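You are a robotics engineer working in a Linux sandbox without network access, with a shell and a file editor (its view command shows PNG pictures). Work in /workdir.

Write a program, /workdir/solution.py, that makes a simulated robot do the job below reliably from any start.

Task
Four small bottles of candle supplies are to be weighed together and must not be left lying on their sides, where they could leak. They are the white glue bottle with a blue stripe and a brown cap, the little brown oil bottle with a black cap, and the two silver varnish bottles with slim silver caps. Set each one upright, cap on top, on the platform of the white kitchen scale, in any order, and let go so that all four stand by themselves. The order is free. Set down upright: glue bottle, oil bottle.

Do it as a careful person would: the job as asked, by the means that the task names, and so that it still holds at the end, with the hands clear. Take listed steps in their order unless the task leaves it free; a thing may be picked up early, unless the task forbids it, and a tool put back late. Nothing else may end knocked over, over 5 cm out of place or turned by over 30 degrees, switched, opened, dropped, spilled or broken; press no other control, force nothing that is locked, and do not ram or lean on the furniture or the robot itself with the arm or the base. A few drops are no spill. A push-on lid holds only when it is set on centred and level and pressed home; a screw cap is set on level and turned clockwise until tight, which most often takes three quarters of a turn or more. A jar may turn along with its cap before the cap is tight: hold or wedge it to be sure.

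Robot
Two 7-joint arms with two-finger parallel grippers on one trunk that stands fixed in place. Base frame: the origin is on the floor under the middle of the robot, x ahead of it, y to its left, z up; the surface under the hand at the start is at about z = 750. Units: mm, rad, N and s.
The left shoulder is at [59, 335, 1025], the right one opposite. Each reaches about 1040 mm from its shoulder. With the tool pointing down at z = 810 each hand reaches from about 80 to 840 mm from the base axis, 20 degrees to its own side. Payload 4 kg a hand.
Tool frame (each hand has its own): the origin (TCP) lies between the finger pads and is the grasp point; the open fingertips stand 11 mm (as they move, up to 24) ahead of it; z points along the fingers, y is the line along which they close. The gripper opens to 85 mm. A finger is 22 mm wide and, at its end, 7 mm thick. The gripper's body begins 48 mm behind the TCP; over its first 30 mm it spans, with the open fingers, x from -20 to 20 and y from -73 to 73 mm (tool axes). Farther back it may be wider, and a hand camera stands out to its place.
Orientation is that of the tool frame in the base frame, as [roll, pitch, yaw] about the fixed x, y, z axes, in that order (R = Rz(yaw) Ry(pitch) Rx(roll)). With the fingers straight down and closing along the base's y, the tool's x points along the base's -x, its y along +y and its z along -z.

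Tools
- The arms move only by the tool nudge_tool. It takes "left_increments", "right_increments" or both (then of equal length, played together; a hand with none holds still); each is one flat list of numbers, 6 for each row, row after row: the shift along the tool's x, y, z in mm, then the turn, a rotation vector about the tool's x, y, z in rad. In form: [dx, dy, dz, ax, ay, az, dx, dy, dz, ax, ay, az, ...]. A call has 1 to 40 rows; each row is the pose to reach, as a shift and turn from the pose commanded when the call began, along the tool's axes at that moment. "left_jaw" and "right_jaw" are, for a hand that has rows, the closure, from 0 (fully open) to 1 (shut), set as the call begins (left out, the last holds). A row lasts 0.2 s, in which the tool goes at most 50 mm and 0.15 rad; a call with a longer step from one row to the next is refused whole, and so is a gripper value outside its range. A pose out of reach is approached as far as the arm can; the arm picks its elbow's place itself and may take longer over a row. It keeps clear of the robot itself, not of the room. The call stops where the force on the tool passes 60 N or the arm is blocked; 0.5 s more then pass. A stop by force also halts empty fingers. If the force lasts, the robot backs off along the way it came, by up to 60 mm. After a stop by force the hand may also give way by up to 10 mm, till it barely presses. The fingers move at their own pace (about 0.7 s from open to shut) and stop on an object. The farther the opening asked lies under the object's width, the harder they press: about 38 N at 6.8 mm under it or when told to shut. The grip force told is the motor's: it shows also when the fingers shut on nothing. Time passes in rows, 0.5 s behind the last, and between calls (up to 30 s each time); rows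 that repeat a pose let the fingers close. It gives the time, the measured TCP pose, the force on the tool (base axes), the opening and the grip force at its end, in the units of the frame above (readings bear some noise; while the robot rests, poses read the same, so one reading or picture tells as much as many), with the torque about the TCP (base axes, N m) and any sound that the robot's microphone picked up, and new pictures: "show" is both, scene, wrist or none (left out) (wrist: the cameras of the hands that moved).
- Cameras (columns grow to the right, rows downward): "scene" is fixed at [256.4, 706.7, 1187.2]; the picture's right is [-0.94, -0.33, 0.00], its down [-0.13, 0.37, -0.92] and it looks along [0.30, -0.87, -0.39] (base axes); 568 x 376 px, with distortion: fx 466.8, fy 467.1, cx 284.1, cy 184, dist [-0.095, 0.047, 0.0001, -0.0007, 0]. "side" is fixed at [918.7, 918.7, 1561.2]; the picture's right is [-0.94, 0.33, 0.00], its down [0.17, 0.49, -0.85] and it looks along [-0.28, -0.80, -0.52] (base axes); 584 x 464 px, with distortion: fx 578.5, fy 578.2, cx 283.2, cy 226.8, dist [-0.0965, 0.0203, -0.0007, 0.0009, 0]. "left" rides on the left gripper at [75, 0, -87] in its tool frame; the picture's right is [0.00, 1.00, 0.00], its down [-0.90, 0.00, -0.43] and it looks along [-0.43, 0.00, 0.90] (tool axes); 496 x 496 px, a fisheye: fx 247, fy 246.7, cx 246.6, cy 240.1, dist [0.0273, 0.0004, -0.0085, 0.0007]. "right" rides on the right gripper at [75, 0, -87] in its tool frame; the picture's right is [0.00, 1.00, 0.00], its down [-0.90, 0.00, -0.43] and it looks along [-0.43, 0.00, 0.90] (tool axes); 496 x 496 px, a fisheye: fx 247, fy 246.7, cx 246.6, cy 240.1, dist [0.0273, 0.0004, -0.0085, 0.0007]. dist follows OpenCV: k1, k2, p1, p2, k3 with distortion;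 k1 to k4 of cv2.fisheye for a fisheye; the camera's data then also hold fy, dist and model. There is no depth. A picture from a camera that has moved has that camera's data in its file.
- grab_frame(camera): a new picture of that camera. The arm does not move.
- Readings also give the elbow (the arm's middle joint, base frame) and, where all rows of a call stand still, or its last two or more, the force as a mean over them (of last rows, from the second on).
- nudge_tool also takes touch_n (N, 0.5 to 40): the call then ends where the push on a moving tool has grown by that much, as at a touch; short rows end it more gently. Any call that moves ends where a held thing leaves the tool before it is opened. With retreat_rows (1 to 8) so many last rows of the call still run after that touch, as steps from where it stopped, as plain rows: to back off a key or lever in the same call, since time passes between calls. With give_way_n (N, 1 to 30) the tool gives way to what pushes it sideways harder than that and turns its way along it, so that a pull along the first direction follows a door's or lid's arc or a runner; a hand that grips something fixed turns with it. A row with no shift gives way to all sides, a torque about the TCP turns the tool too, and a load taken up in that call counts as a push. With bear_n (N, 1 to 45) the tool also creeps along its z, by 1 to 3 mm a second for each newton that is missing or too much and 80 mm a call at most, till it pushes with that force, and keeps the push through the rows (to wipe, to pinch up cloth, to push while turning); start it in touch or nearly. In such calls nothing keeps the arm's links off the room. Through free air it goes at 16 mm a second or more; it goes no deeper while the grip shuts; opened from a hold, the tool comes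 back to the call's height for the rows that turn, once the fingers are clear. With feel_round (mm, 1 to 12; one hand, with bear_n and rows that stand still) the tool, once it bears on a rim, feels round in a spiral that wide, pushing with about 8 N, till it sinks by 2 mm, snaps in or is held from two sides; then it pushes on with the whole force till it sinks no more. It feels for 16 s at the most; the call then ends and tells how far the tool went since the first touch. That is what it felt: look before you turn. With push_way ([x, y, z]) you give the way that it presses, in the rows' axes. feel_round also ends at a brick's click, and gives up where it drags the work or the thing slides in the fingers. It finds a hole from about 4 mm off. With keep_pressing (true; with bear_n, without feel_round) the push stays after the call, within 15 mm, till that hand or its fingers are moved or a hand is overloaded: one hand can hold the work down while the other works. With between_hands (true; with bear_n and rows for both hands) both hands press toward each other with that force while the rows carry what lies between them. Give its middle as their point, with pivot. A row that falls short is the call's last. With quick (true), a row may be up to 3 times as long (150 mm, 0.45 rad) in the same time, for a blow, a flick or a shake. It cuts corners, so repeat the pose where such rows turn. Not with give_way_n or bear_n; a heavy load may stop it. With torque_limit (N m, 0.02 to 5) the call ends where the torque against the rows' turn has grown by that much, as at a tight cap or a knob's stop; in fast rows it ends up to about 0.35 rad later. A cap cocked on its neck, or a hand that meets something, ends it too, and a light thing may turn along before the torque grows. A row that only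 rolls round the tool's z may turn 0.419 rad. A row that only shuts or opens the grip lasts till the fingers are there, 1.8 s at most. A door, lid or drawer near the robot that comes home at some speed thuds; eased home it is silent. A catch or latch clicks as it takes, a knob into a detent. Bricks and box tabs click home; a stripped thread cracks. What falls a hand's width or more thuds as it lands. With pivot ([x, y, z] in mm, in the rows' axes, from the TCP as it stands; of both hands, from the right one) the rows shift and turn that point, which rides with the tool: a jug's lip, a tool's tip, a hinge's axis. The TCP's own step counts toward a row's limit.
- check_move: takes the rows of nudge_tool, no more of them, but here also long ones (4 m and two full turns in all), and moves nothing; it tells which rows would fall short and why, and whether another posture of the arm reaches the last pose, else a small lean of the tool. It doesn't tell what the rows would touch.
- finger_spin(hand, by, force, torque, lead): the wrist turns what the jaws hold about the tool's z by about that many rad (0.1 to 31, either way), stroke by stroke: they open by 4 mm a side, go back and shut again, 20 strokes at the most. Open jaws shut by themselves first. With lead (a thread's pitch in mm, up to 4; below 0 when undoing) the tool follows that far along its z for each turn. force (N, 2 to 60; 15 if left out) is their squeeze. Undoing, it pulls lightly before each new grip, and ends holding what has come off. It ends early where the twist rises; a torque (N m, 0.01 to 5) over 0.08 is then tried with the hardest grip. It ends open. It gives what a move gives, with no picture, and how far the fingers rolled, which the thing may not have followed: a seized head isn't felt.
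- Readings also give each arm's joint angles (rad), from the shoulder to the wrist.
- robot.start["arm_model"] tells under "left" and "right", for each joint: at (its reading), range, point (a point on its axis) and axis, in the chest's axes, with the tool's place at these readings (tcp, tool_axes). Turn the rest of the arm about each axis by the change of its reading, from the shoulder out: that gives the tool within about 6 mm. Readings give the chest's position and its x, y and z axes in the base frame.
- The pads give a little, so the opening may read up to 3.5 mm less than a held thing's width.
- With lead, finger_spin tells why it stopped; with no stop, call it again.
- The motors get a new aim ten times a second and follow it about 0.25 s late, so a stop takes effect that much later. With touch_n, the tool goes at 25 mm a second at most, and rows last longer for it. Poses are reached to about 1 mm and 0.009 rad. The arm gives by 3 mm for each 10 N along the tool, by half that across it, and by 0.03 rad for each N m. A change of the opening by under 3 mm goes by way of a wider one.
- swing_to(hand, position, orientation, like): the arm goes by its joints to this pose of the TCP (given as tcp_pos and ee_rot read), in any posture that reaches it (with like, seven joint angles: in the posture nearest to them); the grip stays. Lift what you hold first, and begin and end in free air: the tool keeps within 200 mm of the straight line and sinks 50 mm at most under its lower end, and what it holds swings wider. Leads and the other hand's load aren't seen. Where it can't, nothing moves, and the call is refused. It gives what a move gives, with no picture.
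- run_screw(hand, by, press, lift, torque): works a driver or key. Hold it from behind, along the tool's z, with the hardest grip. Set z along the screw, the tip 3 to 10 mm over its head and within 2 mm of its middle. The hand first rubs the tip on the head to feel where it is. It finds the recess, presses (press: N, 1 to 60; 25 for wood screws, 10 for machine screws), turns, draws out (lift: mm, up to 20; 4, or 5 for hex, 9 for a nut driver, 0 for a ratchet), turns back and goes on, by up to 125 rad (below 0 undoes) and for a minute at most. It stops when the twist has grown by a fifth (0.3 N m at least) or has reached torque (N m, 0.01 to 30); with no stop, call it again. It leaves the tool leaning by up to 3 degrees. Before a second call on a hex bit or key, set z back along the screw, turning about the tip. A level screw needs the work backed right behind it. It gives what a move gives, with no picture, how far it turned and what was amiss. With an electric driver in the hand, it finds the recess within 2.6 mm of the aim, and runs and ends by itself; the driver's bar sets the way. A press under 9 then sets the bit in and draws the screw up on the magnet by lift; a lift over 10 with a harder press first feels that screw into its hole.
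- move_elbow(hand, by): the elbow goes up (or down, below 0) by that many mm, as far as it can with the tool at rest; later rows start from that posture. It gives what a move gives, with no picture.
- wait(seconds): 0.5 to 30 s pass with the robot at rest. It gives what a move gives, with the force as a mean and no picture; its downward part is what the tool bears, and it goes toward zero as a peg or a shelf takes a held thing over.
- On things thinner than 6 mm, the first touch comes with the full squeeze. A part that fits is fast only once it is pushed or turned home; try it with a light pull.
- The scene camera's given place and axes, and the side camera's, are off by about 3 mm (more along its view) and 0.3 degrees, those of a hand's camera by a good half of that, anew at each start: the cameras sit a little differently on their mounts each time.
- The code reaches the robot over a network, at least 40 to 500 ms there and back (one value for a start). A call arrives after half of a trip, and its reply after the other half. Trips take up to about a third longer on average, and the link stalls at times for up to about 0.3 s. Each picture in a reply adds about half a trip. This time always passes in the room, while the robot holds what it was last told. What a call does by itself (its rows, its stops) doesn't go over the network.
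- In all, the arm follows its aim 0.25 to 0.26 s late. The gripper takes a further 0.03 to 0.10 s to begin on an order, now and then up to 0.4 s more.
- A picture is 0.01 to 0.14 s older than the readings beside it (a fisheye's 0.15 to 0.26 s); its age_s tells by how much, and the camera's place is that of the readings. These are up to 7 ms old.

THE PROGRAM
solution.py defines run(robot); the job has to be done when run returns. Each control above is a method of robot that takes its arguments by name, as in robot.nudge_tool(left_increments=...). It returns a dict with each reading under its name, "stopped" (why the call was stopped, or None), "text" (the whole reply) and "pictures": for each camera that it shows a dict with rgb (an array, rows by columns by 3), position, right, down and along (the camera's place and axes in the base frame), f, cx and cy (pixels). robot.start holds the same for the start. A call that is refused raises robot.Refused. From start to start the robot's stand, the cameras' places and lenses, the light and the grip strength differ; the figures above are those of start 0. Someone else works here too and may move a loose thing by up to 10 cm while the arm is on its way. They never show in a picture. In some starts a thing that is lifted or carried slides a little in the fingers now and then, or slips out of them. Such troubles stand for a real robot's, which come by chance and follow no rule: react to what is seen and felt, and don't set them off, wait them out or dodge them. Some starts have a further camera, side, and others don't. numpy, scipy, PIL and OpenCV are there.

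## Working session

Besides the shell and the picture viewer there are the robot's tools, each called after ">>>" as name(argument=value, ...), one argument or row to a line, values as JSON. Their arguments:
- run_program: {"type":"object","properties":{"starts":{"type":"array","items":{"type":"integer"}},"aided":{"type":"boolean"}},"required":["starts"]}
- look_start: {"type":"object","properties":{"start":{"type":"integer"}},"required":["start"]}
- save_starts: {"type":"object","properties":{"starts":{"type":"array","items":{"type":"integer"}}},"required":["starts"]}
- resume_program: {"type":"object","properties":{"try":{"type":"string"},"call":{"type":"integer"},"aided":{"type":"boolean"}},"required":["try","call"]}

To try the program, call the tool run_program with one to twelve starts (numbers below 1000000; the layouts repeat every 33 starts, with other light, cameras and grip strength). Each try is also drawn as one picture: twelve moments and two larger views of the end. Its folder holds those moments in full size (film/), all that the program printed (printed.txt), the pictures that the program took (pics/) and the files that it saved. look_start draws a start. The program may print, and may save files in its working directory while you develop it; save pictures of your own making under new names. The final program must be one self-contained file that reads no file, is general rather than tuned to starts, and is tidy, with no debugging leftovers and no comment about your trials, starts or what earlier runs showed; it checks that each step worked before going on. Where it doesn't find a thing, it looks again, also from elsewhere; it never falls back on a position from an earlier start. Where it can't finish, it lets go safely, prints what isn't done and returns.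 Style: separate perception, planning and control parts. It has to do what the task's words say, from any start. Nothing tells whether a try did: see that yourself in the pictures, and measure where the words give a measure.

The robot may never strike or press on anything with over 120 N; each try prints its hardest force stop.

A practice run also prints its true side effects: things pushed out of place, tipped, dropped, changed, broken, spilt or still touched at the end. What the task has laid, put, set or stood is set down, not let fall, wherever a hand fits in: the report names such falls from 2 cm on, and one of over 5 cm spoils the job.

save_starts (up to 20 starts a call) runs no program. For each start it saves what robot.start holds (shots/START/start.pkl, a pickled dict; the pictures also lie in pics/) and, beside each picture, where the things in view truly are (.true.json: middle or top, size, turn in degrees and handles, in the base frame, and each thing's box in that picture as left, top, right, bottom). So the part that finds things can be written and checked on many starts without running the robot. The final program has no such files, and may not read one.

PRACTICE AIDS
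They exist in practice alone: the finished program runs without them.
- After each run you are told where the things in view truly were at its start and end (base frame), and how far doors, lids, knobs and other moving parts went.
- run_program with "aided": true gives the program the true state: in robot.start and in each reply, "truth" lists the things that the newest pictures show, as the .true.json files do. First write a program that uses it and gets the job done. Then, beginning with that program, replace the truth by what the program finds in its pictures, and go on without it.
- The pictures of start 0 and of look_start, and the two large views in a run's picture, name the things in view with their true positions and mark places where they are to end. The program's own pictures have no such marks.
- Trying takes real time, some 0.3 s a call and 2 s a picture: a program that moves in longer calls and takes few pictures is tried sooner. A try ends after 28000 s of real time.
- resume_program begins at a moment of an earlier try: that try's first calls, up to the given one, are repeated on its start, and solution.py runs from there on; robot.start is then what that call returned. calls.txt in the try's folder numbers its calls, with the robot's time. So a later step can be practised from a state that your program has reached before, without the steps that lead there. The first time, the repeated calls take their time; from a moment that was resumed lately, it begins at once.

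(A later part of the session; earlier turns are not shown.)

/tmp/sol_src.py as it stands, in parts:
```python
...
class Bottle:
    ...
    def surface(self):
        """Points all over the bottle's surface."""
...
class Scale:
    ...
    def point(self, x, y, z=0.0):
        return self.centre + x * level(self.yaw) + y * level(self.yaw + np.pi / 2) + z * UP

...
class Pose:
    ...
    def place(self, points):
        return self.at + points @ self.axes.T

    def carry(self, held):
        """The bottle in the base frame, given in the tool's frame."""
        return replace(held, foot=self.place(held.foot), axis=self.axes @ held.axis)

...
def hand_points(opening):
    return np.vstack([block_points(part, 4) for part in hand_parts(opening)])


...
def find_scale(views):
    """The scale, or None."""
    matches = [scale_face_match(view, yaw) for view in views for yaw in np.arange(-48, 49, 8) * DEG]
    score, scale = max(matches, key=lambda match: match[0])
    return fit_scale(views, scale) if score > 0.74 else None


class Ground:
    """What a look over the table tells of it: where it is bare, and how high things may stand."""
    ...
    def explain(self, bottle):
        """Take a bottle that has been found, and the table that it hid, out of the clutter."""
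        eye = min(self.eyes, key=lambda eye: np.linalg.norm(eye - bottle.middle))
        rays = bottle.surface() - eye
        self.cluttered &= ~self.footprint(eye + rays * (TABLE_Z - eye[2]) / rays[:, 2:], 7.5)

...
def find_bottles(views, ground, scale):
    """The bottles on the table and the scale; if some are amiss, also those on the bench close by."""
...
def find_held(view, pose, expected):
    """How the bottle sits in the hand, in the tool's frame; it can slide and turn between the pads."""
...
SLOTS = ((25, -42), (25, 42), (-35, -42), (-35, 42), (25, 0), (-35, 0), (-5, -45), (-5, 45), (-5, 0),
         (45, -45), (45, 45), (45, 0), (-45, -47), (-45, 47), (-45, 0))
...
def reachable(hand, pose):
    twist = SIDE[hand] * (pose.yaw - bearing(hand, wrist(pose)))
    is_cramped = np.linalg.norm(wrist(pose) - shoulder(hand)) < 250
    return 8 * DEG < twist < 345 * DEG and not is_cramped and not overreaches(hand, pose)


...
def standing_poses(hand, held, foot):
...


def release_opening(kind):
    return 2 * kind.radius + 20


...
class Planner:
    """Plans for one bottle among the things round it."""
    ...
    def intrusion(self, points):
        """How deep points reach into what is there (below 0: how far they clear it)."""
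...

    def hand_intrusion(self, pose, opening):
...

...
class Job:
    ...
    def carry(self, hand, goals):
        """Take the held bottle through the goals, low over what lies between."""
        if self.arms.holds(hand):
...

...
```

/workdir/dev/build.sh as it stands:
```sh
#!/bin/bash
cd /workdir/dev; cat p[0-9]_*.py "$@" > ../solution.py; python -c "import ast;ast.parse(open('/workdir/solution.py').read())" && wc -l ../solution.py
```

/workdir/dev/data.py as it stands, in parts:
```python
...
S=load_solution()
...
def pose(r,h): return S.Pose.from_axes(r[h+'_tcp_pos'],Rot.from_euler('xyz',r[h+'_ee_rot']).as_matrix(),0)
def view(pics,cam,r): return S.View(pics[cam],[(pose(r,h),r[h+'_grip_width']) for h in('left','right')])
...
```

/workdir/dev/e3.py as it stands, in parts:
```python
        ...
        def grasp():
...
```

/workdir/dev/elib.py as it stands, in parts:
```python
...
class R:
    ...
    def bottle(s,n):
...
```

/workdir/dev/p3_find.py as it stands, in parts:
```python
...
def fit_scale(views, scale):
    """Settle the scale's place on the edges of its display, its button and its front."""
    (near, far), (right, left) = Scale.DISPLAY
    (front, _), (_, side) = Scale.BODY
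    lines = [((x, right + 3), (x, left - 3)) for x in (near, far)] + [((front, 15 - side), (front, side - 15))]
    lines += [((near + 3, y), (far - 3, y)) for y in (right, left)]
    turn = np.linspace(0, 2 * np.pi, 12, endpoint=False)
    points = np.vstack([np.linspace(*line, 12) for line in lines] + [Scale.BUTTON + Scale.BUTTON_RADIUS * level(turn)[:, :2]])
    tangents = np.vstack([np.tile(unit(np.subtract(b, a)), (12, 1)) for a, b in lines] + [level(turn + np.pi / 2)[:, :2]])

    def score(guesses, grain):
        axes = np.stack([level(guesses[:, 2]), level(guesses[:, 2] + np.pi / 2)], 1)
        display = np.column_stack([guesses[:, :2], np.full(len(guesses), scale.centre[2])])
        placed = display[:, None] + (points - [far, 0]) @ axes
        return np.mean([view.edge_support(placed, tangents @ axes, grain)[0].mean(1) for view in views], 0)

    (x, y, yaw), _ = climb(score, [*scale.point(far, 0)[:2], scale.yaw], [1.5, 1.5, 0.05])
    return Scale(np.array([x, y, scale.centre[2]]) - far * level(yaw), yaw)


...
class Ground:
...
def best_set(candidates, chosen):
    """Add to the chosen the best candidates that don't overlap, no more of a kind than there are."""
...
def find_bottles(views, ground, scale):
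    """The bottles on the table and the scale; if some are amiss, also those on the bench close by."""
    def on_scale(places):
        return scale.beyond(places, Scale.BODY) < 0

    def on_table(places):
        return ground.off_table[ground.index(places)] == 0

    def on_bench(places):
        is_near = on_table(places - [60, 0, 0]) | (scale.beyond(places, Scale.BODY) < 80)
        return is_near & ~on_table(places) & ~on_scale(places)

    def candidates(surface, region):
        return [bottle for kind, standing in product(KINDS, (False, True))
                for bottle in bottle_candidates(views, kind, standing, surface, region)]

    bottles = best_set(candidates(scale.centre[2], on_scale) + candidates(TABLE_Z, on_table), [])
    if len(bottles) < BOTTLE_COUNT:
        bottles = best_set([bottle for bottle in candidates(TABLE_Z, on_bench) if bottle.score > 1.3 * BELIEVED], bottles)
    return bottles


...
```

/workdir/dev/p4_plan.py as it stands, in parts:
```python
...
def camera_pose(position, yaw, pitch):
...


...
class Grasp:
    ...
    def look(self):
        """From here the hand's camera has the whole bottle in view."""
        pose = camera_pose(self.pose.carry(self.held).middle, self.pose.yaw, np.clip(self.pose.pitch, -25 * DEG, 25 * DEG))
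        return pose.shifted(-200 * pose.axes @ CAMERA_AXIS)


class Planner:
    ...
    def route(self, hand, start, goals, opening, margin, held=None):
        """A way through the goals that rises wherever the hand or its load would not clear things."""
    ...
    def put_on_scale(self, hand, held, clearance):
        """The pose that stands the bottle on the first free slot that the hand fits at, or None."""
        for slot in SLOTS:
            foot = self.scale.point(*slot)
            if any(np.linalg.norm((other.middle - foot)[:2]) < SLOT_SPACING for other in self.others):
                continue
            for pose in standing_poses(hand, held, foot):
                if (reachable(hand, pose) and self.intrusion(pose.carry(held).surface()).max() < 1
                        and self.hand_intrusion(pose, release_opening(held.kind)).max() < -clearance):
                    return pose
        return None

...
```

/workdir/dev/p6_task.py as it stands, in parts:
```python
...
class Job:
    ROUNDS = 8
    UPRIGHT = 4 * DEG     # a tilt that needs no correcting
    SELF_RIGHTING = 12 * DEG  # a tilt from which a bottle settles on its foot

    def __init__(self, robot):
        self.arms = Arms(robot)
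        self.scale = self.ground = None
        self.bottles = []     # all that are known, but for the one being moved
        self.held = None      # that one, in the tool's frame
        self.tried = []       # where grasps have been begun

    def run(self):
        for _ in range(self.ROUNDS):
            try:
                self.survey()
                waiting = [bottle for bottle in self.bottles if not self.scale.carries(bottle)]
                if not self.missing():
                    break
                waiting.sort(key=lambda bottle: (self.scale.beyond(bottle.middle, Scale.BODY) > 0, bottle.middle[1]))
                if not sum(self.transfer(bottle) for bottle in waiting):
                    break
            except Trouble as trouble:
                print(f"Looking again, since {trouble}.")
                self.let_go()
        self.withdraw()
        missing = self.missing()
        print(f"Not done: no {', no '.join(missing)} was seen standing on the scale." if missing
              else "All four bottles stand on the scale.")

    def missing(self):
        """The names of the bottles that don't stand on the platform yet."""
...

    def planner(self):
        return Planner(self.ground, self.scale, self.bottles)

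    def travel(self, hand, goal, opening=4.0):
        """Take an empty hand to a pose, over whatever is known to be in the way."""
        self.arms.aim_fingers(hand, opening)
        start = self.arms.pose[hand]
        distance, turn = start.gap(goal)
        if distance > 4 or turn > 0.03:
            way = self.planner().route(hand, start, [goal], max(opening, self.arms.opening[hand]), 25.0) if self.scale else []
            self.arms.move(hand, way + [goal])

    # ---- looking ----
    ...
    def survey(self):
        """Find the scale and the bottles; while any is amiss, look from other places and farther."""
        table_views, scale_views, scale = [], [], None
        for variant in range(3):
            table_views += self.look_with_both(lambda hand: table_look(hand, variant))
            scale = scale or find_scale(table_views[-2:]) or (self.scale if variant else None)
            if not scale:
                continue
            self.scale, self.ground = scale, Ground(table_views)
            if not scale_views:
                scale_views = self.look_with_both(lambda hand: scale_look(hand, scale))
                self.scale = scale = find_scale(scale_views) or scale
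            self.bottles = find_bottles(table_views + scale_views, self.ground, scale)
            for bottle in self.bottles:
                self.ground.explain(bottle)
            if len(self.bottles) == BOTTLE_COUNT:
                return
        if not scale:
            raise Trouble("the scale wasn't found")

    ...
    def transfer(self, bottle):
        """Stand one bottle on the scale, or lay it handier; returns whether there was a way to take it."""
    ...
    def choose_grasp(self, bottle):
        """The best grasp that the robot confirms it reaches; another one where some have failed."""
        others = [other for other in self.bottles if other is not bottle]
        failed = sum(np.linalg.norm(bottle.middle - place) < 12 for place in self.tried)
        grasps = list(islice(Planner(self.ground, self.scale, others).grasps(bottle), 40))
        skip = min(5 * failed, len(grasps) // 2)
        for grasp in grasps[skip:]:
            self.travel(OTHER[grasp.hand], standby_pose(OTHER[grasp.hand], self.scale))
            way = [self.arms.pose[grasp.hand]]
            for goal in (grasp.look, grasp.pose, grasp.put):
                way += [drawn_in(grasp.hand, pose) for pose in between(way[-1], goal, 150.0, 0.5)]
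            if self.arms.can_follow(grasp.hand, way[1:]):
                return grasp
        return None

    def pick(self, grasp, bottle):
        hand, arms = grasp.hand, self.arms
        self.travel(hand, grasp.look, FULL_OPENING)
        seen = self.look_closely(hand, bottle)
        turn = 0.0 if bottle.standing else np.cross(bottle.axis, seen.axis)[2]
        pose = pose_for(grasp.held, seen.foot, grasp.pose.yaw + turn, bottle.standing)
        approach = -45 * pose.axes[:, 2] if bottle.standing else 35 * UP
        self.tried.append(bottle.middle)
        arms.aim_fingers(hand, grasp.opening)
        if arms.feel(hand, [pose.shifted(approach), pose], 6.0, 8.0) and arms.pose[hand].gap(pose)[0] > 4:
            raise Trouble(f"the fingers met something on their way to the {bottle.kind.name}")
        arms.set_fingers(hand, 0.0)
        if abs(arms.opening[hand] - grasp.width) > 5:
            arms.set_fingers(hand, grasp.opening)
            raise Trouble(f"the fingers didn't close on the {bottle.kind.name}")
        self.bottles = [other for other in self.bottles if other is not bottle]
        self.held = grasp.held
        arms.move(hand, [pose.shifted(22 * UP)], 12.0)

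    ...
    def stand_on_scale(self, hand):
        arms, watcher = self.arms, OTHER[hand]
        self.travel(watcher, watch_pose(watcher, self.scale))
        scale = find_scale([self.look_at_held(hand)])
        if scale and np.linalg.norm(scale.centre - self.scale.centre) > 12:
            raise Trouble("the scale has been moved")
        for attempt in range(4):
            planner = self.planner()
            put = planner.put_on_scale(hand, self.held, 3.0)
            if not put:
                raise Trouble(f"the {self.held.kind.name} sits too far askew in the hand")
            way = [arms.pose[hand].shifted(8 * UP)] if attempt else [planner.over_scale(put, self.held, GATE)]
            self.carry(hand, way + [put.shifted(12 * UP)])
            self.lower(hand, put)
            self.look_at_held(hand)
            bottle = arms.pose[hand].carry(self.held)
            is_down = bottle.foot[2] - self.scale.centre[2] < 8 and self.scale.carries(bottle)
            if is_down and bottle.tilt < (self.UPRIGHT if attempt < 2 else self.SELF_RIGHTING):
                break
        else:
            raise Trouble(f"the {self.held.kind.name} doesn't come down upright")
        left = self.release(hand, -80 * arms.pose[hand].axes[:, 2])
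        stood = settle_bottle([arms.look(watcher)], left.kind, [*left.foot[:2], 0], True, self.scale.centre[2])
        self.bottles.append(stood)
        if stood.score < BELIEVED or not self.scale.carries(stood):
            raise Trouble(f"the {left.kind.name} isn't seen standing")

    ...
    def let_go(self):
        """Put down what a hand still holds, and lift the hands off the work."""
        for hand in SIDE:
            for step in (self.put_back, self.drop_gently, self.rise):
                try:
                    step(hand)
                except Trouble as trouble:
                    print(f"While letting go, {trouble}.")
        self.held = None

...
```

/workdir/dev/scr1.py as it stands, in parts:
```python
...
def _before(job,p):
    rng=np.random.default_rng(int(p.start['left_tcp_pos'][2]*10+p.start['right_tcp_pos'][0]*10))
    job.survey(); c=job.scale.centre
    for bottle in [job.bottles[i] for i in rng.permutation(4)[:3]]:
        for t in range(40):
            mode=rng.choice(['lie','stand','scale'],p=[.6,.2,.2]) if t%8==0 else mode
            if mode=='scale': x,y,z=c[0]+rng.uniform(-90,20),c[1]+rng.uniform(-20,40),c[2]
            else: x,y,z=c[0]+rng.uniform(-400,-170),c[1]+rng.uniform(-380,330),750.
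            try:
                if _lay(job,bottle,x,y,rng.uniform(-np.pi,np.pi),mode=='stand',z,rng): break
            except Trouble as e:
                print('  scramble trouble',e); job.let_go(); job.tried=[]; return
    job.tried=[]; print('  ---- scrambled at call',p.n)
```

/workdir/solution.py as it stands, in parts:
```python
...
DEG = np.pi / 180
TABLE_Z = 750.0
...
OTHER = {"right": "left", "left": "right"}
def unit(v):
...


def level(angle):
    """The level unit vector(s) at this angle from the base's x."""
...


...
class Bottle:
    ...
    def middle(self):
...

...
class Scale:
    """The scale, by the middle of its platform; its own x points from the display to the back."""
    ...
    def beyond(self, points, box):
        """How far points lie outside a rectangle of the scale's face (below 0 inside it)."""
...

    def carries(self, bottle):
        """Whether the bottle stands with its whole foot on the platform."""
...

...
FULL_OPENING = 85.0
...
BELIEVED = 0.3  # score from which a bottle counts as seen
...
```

```bash
cd /workdir/dev && cat > t20.py <<'EOF'
import pickle, sys, numpy as np
from data import *
log={e[0]:e for e in pickle.load(open('/workdir/runs/012_start24/log.pkl','rb'))}
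def V(n):
    e=log[n]; return view(e[2],list(e[2])[0],e[3])
tv=[V(47),V(48)]; sv=[V(51),V(52)]
scale=S.find_scale(sv); g=S.Ground(tv)
bs=S.find_bottles(tv+sv,g,scale)
for b in bs: g.explain(b)
others=[b for b in bs if b.kind is S.OIL]+[S.Bottle(S.VARNISH,np.array([866,-21,768.]),S.UP),S.Bottle(S.GLUE,np.array([865,63,768.]),S.UP)]
P=S.Planner(g,scale,others)
e=log[97]; p=pose(e[3],'left')
exp=S.Bottle(S.VARNISH,e[6][1],e[6][2]); held=S.find_held(V(97),p,exp)
print(exp,held,held.lean/S.DEG)
for H in (exp,held):
  for slot in S.SLOTS[:6]:
    foot=scale.point(*slot)
    print(slot,[round(np.linalg.norm((o.middle-foot)[:2])) for o in others])
    for q in S.standing_poses('left',H,foot):
        it=P.hand_intrusion(q,S.release_opening(S.VARNISH)); i=it.argmax()
        print('   ',round(q.yaw/S.DEG),S.reachable('left',q),round(P.intrusion(q.carry(H).surface()).max(),1),round(it.max(),1),np.round(S.hand_points(51)[i]),np.round(q.place(S.hand_points(51)[i])))
EOF
python t20.py
```

```text
Bottle(kind=Kind(name='varnish bottle', count=2, profile=((0, 13), (4, 15.3), (32, 15.3), (37, 13.4), (41, 9), (78, 8.3), (79, 7.8)), walls=((5, 31), (33.5, 40), (44, 76)), rings=((0.5, 13.8, -1), (41.5, 8.8, 0), (79, 8, 1)), bands=(Band(heights=(6, 16), brightness=(-0.7, 0.4), redness=(-0.03, 0.1), blueness=(-0.06, 0.04)), Band(heights=(18, 29), brightness=(-0.7, 0.4), redness=(-0.03, 0.1), blueness=(-0.06, 0.04)), Band(heights=(46, 75), brightness=(-0.7, 0.4), redness=(-0.03, 0.1), blueness=(-0.06, 0.04))), grip_height=26), foot=array([13.13244225,  0.        , 30.73761543]), axis=array([-0.70710678, -0.        , -0.70710678]), score=0.0) Bottle(kind=Kind(name='varnish bottle', count=2, profile=((0, 13), (4, 15.3), (32, 15.3), (37, 13.4), (41, 9), (78, 8.3), (79, 7.8)), walls=((5, 31), (33.5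, 40), (44, 76)), rings=((0.5, 13.8, -1), (41.5, 8.8, 0), (79, 8, 1)), bands=(Band(heights=(6, 16), brightness=(-0.7, 0.4), redness=(-0.03, 0.1), blueness=(-0.06, 0.04)), Band(heights=(18, 29), brightness=(-0.7, 0.4), redness=(-0.03, 0.1), blueness=(-0.06, 0.04)), Band(heights=(46, 75), brightness=(-0.7, 0.4), redness=(-0.03, 0.1), blueness=(-0.06, 0.04))), grip_height=26), foot=array([ 8.31275556,  0.        , 26.94851884]), axis=array([-0.69247103, -0.        , -0.72144568]), score=0.6302590228319029) 46.17396760226838
(25, -42) [443, 3, 82]
    -14 True 79.0 65.6 [  4. -26.  21.] [862. -43. 781.]
    1 True 79.0 -8.3 [11. 26. 21.] [862.   7. 776.]
    16 True 79.0 -8.3 [11. 26. 21.] [856.   4. 776.]
    36 False 79.0 58.6 [ 95. -15. -98.] [ 757. -119.  801.]
(25, 42) [422, 86, 4]
    -8 True 85.0 -8.3 [11. 26. 21.] [867.  91. 776.]
    7 True 85.0 -8.3 [11. 26. 21.] [860.  90. 776.]
    22 True 85.0 38.9 [ 14. -58. -27.] [851.  -4. 808.]
    42 False 85.0 41.3 [ 14. -56. -23.] [876.  -2. 806.]
(-35, -42) [387, 58, 99]
    -15 True 0.0 -8.3 [11. 26. 21.] [810.   8. 776.]
    0 True 0.0 -8.3 [11. 26. 21.] [803.   7. 776.]
    15 True 0.0 -8.3 [11. 26. 21.] [797.   5. 776.]
    35 False 0.0 9.4 [ 14. -66. -68.] [ 788. -113.  837.]
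(-35, 42) [363, 104, 57]
    -10 True 0.0 -8.3 [11. 26. 21.] [808.  92. 776.]
    5 True 0.0 -8.3 [11. 26. 21.] [801.  91. 776.]
    20 True 0.0 -8.3 [11. 26. 21.] [795.  88. 776.]
    40 True 0.0 -8.3 [11. 26. 21.] [788.  82. 776.]
(25, 0) [430, 44, 40]
    -11 True 0.0 76.7 [11. 26. 21.] [868.  49. 776.]
    4 True 0.0 76.7 [11. 26. 21.] [861.  48. 776.]
    19 True 0.0 76.7 [11. 26. 21.] [855.  46. 776.]
    39 False 0.0 71.6 [ 4. 30. 21.] [849.  47. 781.]
(-35, 0) [373, 73, 69]
    -13 True 0.0 -8.3 [11. 26. 21.] [809.  50. 776.]
    2 True 0.0 -8.3 [11. 26. 21.] [802.  49. 776.]
    17 True 0.0 -8.3 [11. 26. 21.] [796.  46. 776.]
    37 False 0.0 -8.3 [11. 26. 21.] [789.  41. 776.]
(25, -42) [443, 3, 82]
    -14 True 79.0 71.6 [  4. -26.  21.] [861. -43. 775.]
    1 True 79.0 -2.3 [11. 26. 21.] [862.   7. 770.]
    16 False 79.0 -2.3 [11. 26. 21.] [855.   4. 770.]
    36 False 79.0 61.7 [ 95. -15. -98.] [ 757. -119.  798.]
(25, 42) [422, 86, 4]
    -8 True 85.0 -2.3 [11. 26. 21.] [866.  91. 770.]
    7 True 85.0 -2.3 [11. 26. 21.] [860.  90. 770.]
    22 True 85.0 44.2 [ 14. -58. -27.] [851.  -4. 803.]
    42 False 85.0 46.6 [ 14. -56. -23.] [876.  -2. 800.]
(-35, -42) [387, 58, 99]
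    -15 True 0.0 -2.3 [11. 26. 21.] [809.   8. 770.]
    0 True 0.0 -2.3 [11. 26. 21.] [802.   7. 770.]
    15 True 0.0 -2.3 [11. 26. 21.] [796.   5. 770.]
    35 False 0.0 14.0 [ 14. -66. -68.] [ 789. -112.  832.]
(-35, 42) [363, 104, 57]
    -10 True 0.0 -2.3 [11. 26. 21.] [807.  92. 770.]
    5 True 0.0 -2.3 [11. 26. 21.] [800.  90. 770.]
    20 True 0.0 -2.3 [11. 26. 21.] [794.  87. 770.]
    40 True 0.0 -2.3 [11. 26. 21.] [787.  81. 770.]
(25, 0) [430, 44, 40]
    -11 True 0.0 82.7 [11. 26. 21.] [867.  50. 770.]
    4 True 0.0 82.7 [11. 26. 21.] [861.  48. 770.]
    19 True 0.0 82.7 [11. 26. 21.] [854.  46. 770.]
    39 False 0.0 77.6 [ 4. 30. 21.] [849.  46. 775.]
(-35, 0) [373, 73, 69]
    -13 True 0.0 -2.3 [11. 26. 21.] [808.  50. 770.]
    2 True 0.0 -2.3 [11. 26. 21.] [801.  49. 770.]
    17 True 0.0 -2.3 [11. 26. 21.] [795.  46. 770.]
    37 False 0.0 -2.3 [11. 26. 21.] [788.  40. 770.]
```

```bash
cd /workdir/dev && cp -r . /tmp/dev_backup_1 && python - <<'EOF'
import re
def sub(f,a,b,n=1):
    s=open(f).read(); assert s.count(a)>=1,(f,a); 
    if n==1: assert s.count(a)==1,(f,a,s.count(a))
    open(f,'w').write(s.replace(a,b))
f='p6_task.py'
sub(f,'''    ROUNDS = 8
    UPRIGHT = 4 * DEG     # a tilt that needs no correcting
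    SELF_RIGHTING = 12 * DEG  # a tilt from which a bottle settles on its foot
''','''    """Looks, moves what isn't in place yet, and looks again; any trouble leads to a fresh look."""
    ROUNDS = 16
    UPRIGHT = 4 * DEG         # a tilt that needs no correcting
    SELF_RIGHTING = 12 * DEG  # a tilt from which a bottle settles on its foot
''')
sub(f,'''        self.bottles = []     # all that are known, but for the one being moved
        self.held = None      # that one, in the tool's frame
        self.tried = []       # where grasps have been begun
''','''        self.bottles = []  # all that are known, but for the one being moved
        self.held = None   # that one, in the tool's frame
        self.begun = []    # where picks have been begun
''')
sub(f,'''                waiting = [bottle for bottle in self.bottles if not self.scale.carries(bottle)]
                if not self.missing():
                    break
                waiting.sort(key=lambda bottle: (self.scale.beyond(bottle.middle, Scale.BODY) > 0, bottle.middle[1]))
                if not sum(self.transfer(bottle) for bottle in waiting):
                    break
''','''                if not sum(self.transfer(bottle) for bottle in self.waiting()):
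                    break
''')
sub(f,'''    def planner(self):
''','''    def waiting(self):
        """The bottles still to be moved: first those that lie on the scale, last those that gave trouble."""
        def rank(bottle):
            return self.failures(bottle), self.scale.beyond(bottle.middle, Scale.BODY) > 0, bottle.middle[1]

        return sorted((bottle for bottle in self.bottles if not self.scale.carries(bottle)), key=rank)

    def failures(self, bottle):
        return sum(np.linalg.norm(bottle.middle - place) < 12 for place in self.begun)

    def planner(self):
''')
sub(f,'''        if distance > 4 or turn > 0.03:
            way = self.planner().route(hand, start, [goal], max(opening, self.arms.opening[hand]), 25.0) if self.scale else []
''','''        if distance > 4 or turn > 0.03:
            widest = max(opening, self.arms.opening[hand])
            way = self.planner().route(hand, start, [goal], widest, 25.0) if self.scale else []
''')
sub(f,'"""Find the scale and the bottles; while any is amiss, look from other places and farther."""','"""Find the scale and the bottles; while any of them isn\'t seen, look from other places too."""')
sub(f,'''        failed = sum(np.linalg.norm(bottle.middle - place) < 12 for place in self.tried)
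''','')
sub(f,'skip = min(5 * failed, len(grasps) // 2)','skip = min(5 * self.failures(bottle), len(grasps) // 2)')
sub(f,'''        hand, arms = grasp.hand, self.arms
        self.travel(hand, grasp.look, FULL_OPENING)
''','''        """Look at the bottle from close by, feel down to it, grip it and lift it a little."""
        hand, arms = grasp.hand, self.arms
        self.begun.append(bottle.middle)
        self.travel(hand, grasp.look, FULL_OPENING)
''')
sub(f,'''        self.tried.append(bottle.middle)
''','')
sub(f,'''        arms, watcher = self.arms, OTHER[hand]
''','''        """Set the held bottle down under the free hand's camera; let go only once it is down and upright."""
        arms, watcher = self.arms, OTHER[hand]
''')
sub(f,'put = planner.put_on_scale(hand, self.held, 3.0)','put = planner.put_on_scale(hand, self.held, clearance=-3.0)')
sub(f,'drop_gently','put_down_here',2)
f='p4_plan.py'
sub(f,'''        """The pose that stands the bottle on the first free slot that the hand fits at, or None."""
''','''        """The pose that stands the bottle on the first free slot that the hand fits at, or None.

        A clearance below 0 lets the fingertips meet the platform just before the bottle does.
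        """
''')
sub(f,'''        pose = camera_pose(self.pose.carry(self.held).middle, self.pose.yaw, np.clip(self.pose.pitch, -25 * DEG, 25 * DEG))
''','''        pitch = np.clip(self.pose.pitch, -25 * DEG, 25 * DEG)
        pose = camera_pose(self.pose.carry(self.held).middle, self.pose.yaw, pitch)
''')
f='p3_find.py'
sub(f,'''    points = np.vstack([np.linspace(*line, 12) for line in lines] + [Scale.BUTTON + Scale.BUTTON_RADIUS * level(turn)[:, :2]])
    tangents = np.vstack([np.tile(unit(np.subtract(b, a)), (12, 1)) for a, b in lines] + [level(turn + np.pi / 2)[:, :2]])
''','''    rim, along_rim = Scale.BUTTON + Scale.BUTTON_RADIUS * level(turn)[:, :2], level(turn + np.pi / 2)[:, :2]
    points = np.vstack([np.linspace(*line, 12) for line in lines] + [rim])
    tangents = np.vstack([np.tile(unit(np.subtract(b, a)), (12, 1)) for a, b in lines] + [along_rim])
''')
sub(f,'''        bottles = best_set([bottle for bottle in candidates(TABLE_Z, on_bench) if bottle.score > 1.3 * BELIEVED], bottles)
''','''        strays = [bottle for bottle in candidates(TABLE_Z, on_bench) if bottle.score > 1.3 * BELIEVED]
        bottles = best_set(strays, bottles)
''')
sub(f,'if some are amiss, also those on the bench close by','if some are missing, also those on the bench close by')
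sub('scr1.py','job.tried','job.begun',2)
EOF
./build.sh && awk 'length>120{print FILENAME": "FNR": "length}' ../solution.py; python -m pyflakes ../solution.py 2>&1 | head; python -m pycodestyle --max-line-length=120 ../solution.py 2>&1 | head
```

```text
1227 ../solution.py
python3.13: No module named pyflakes
python3.13: No module named pycodestyle
```

```bash
cd /workdir && dev/build.sh tail.py
```

```text
1286 ../solution.py
```

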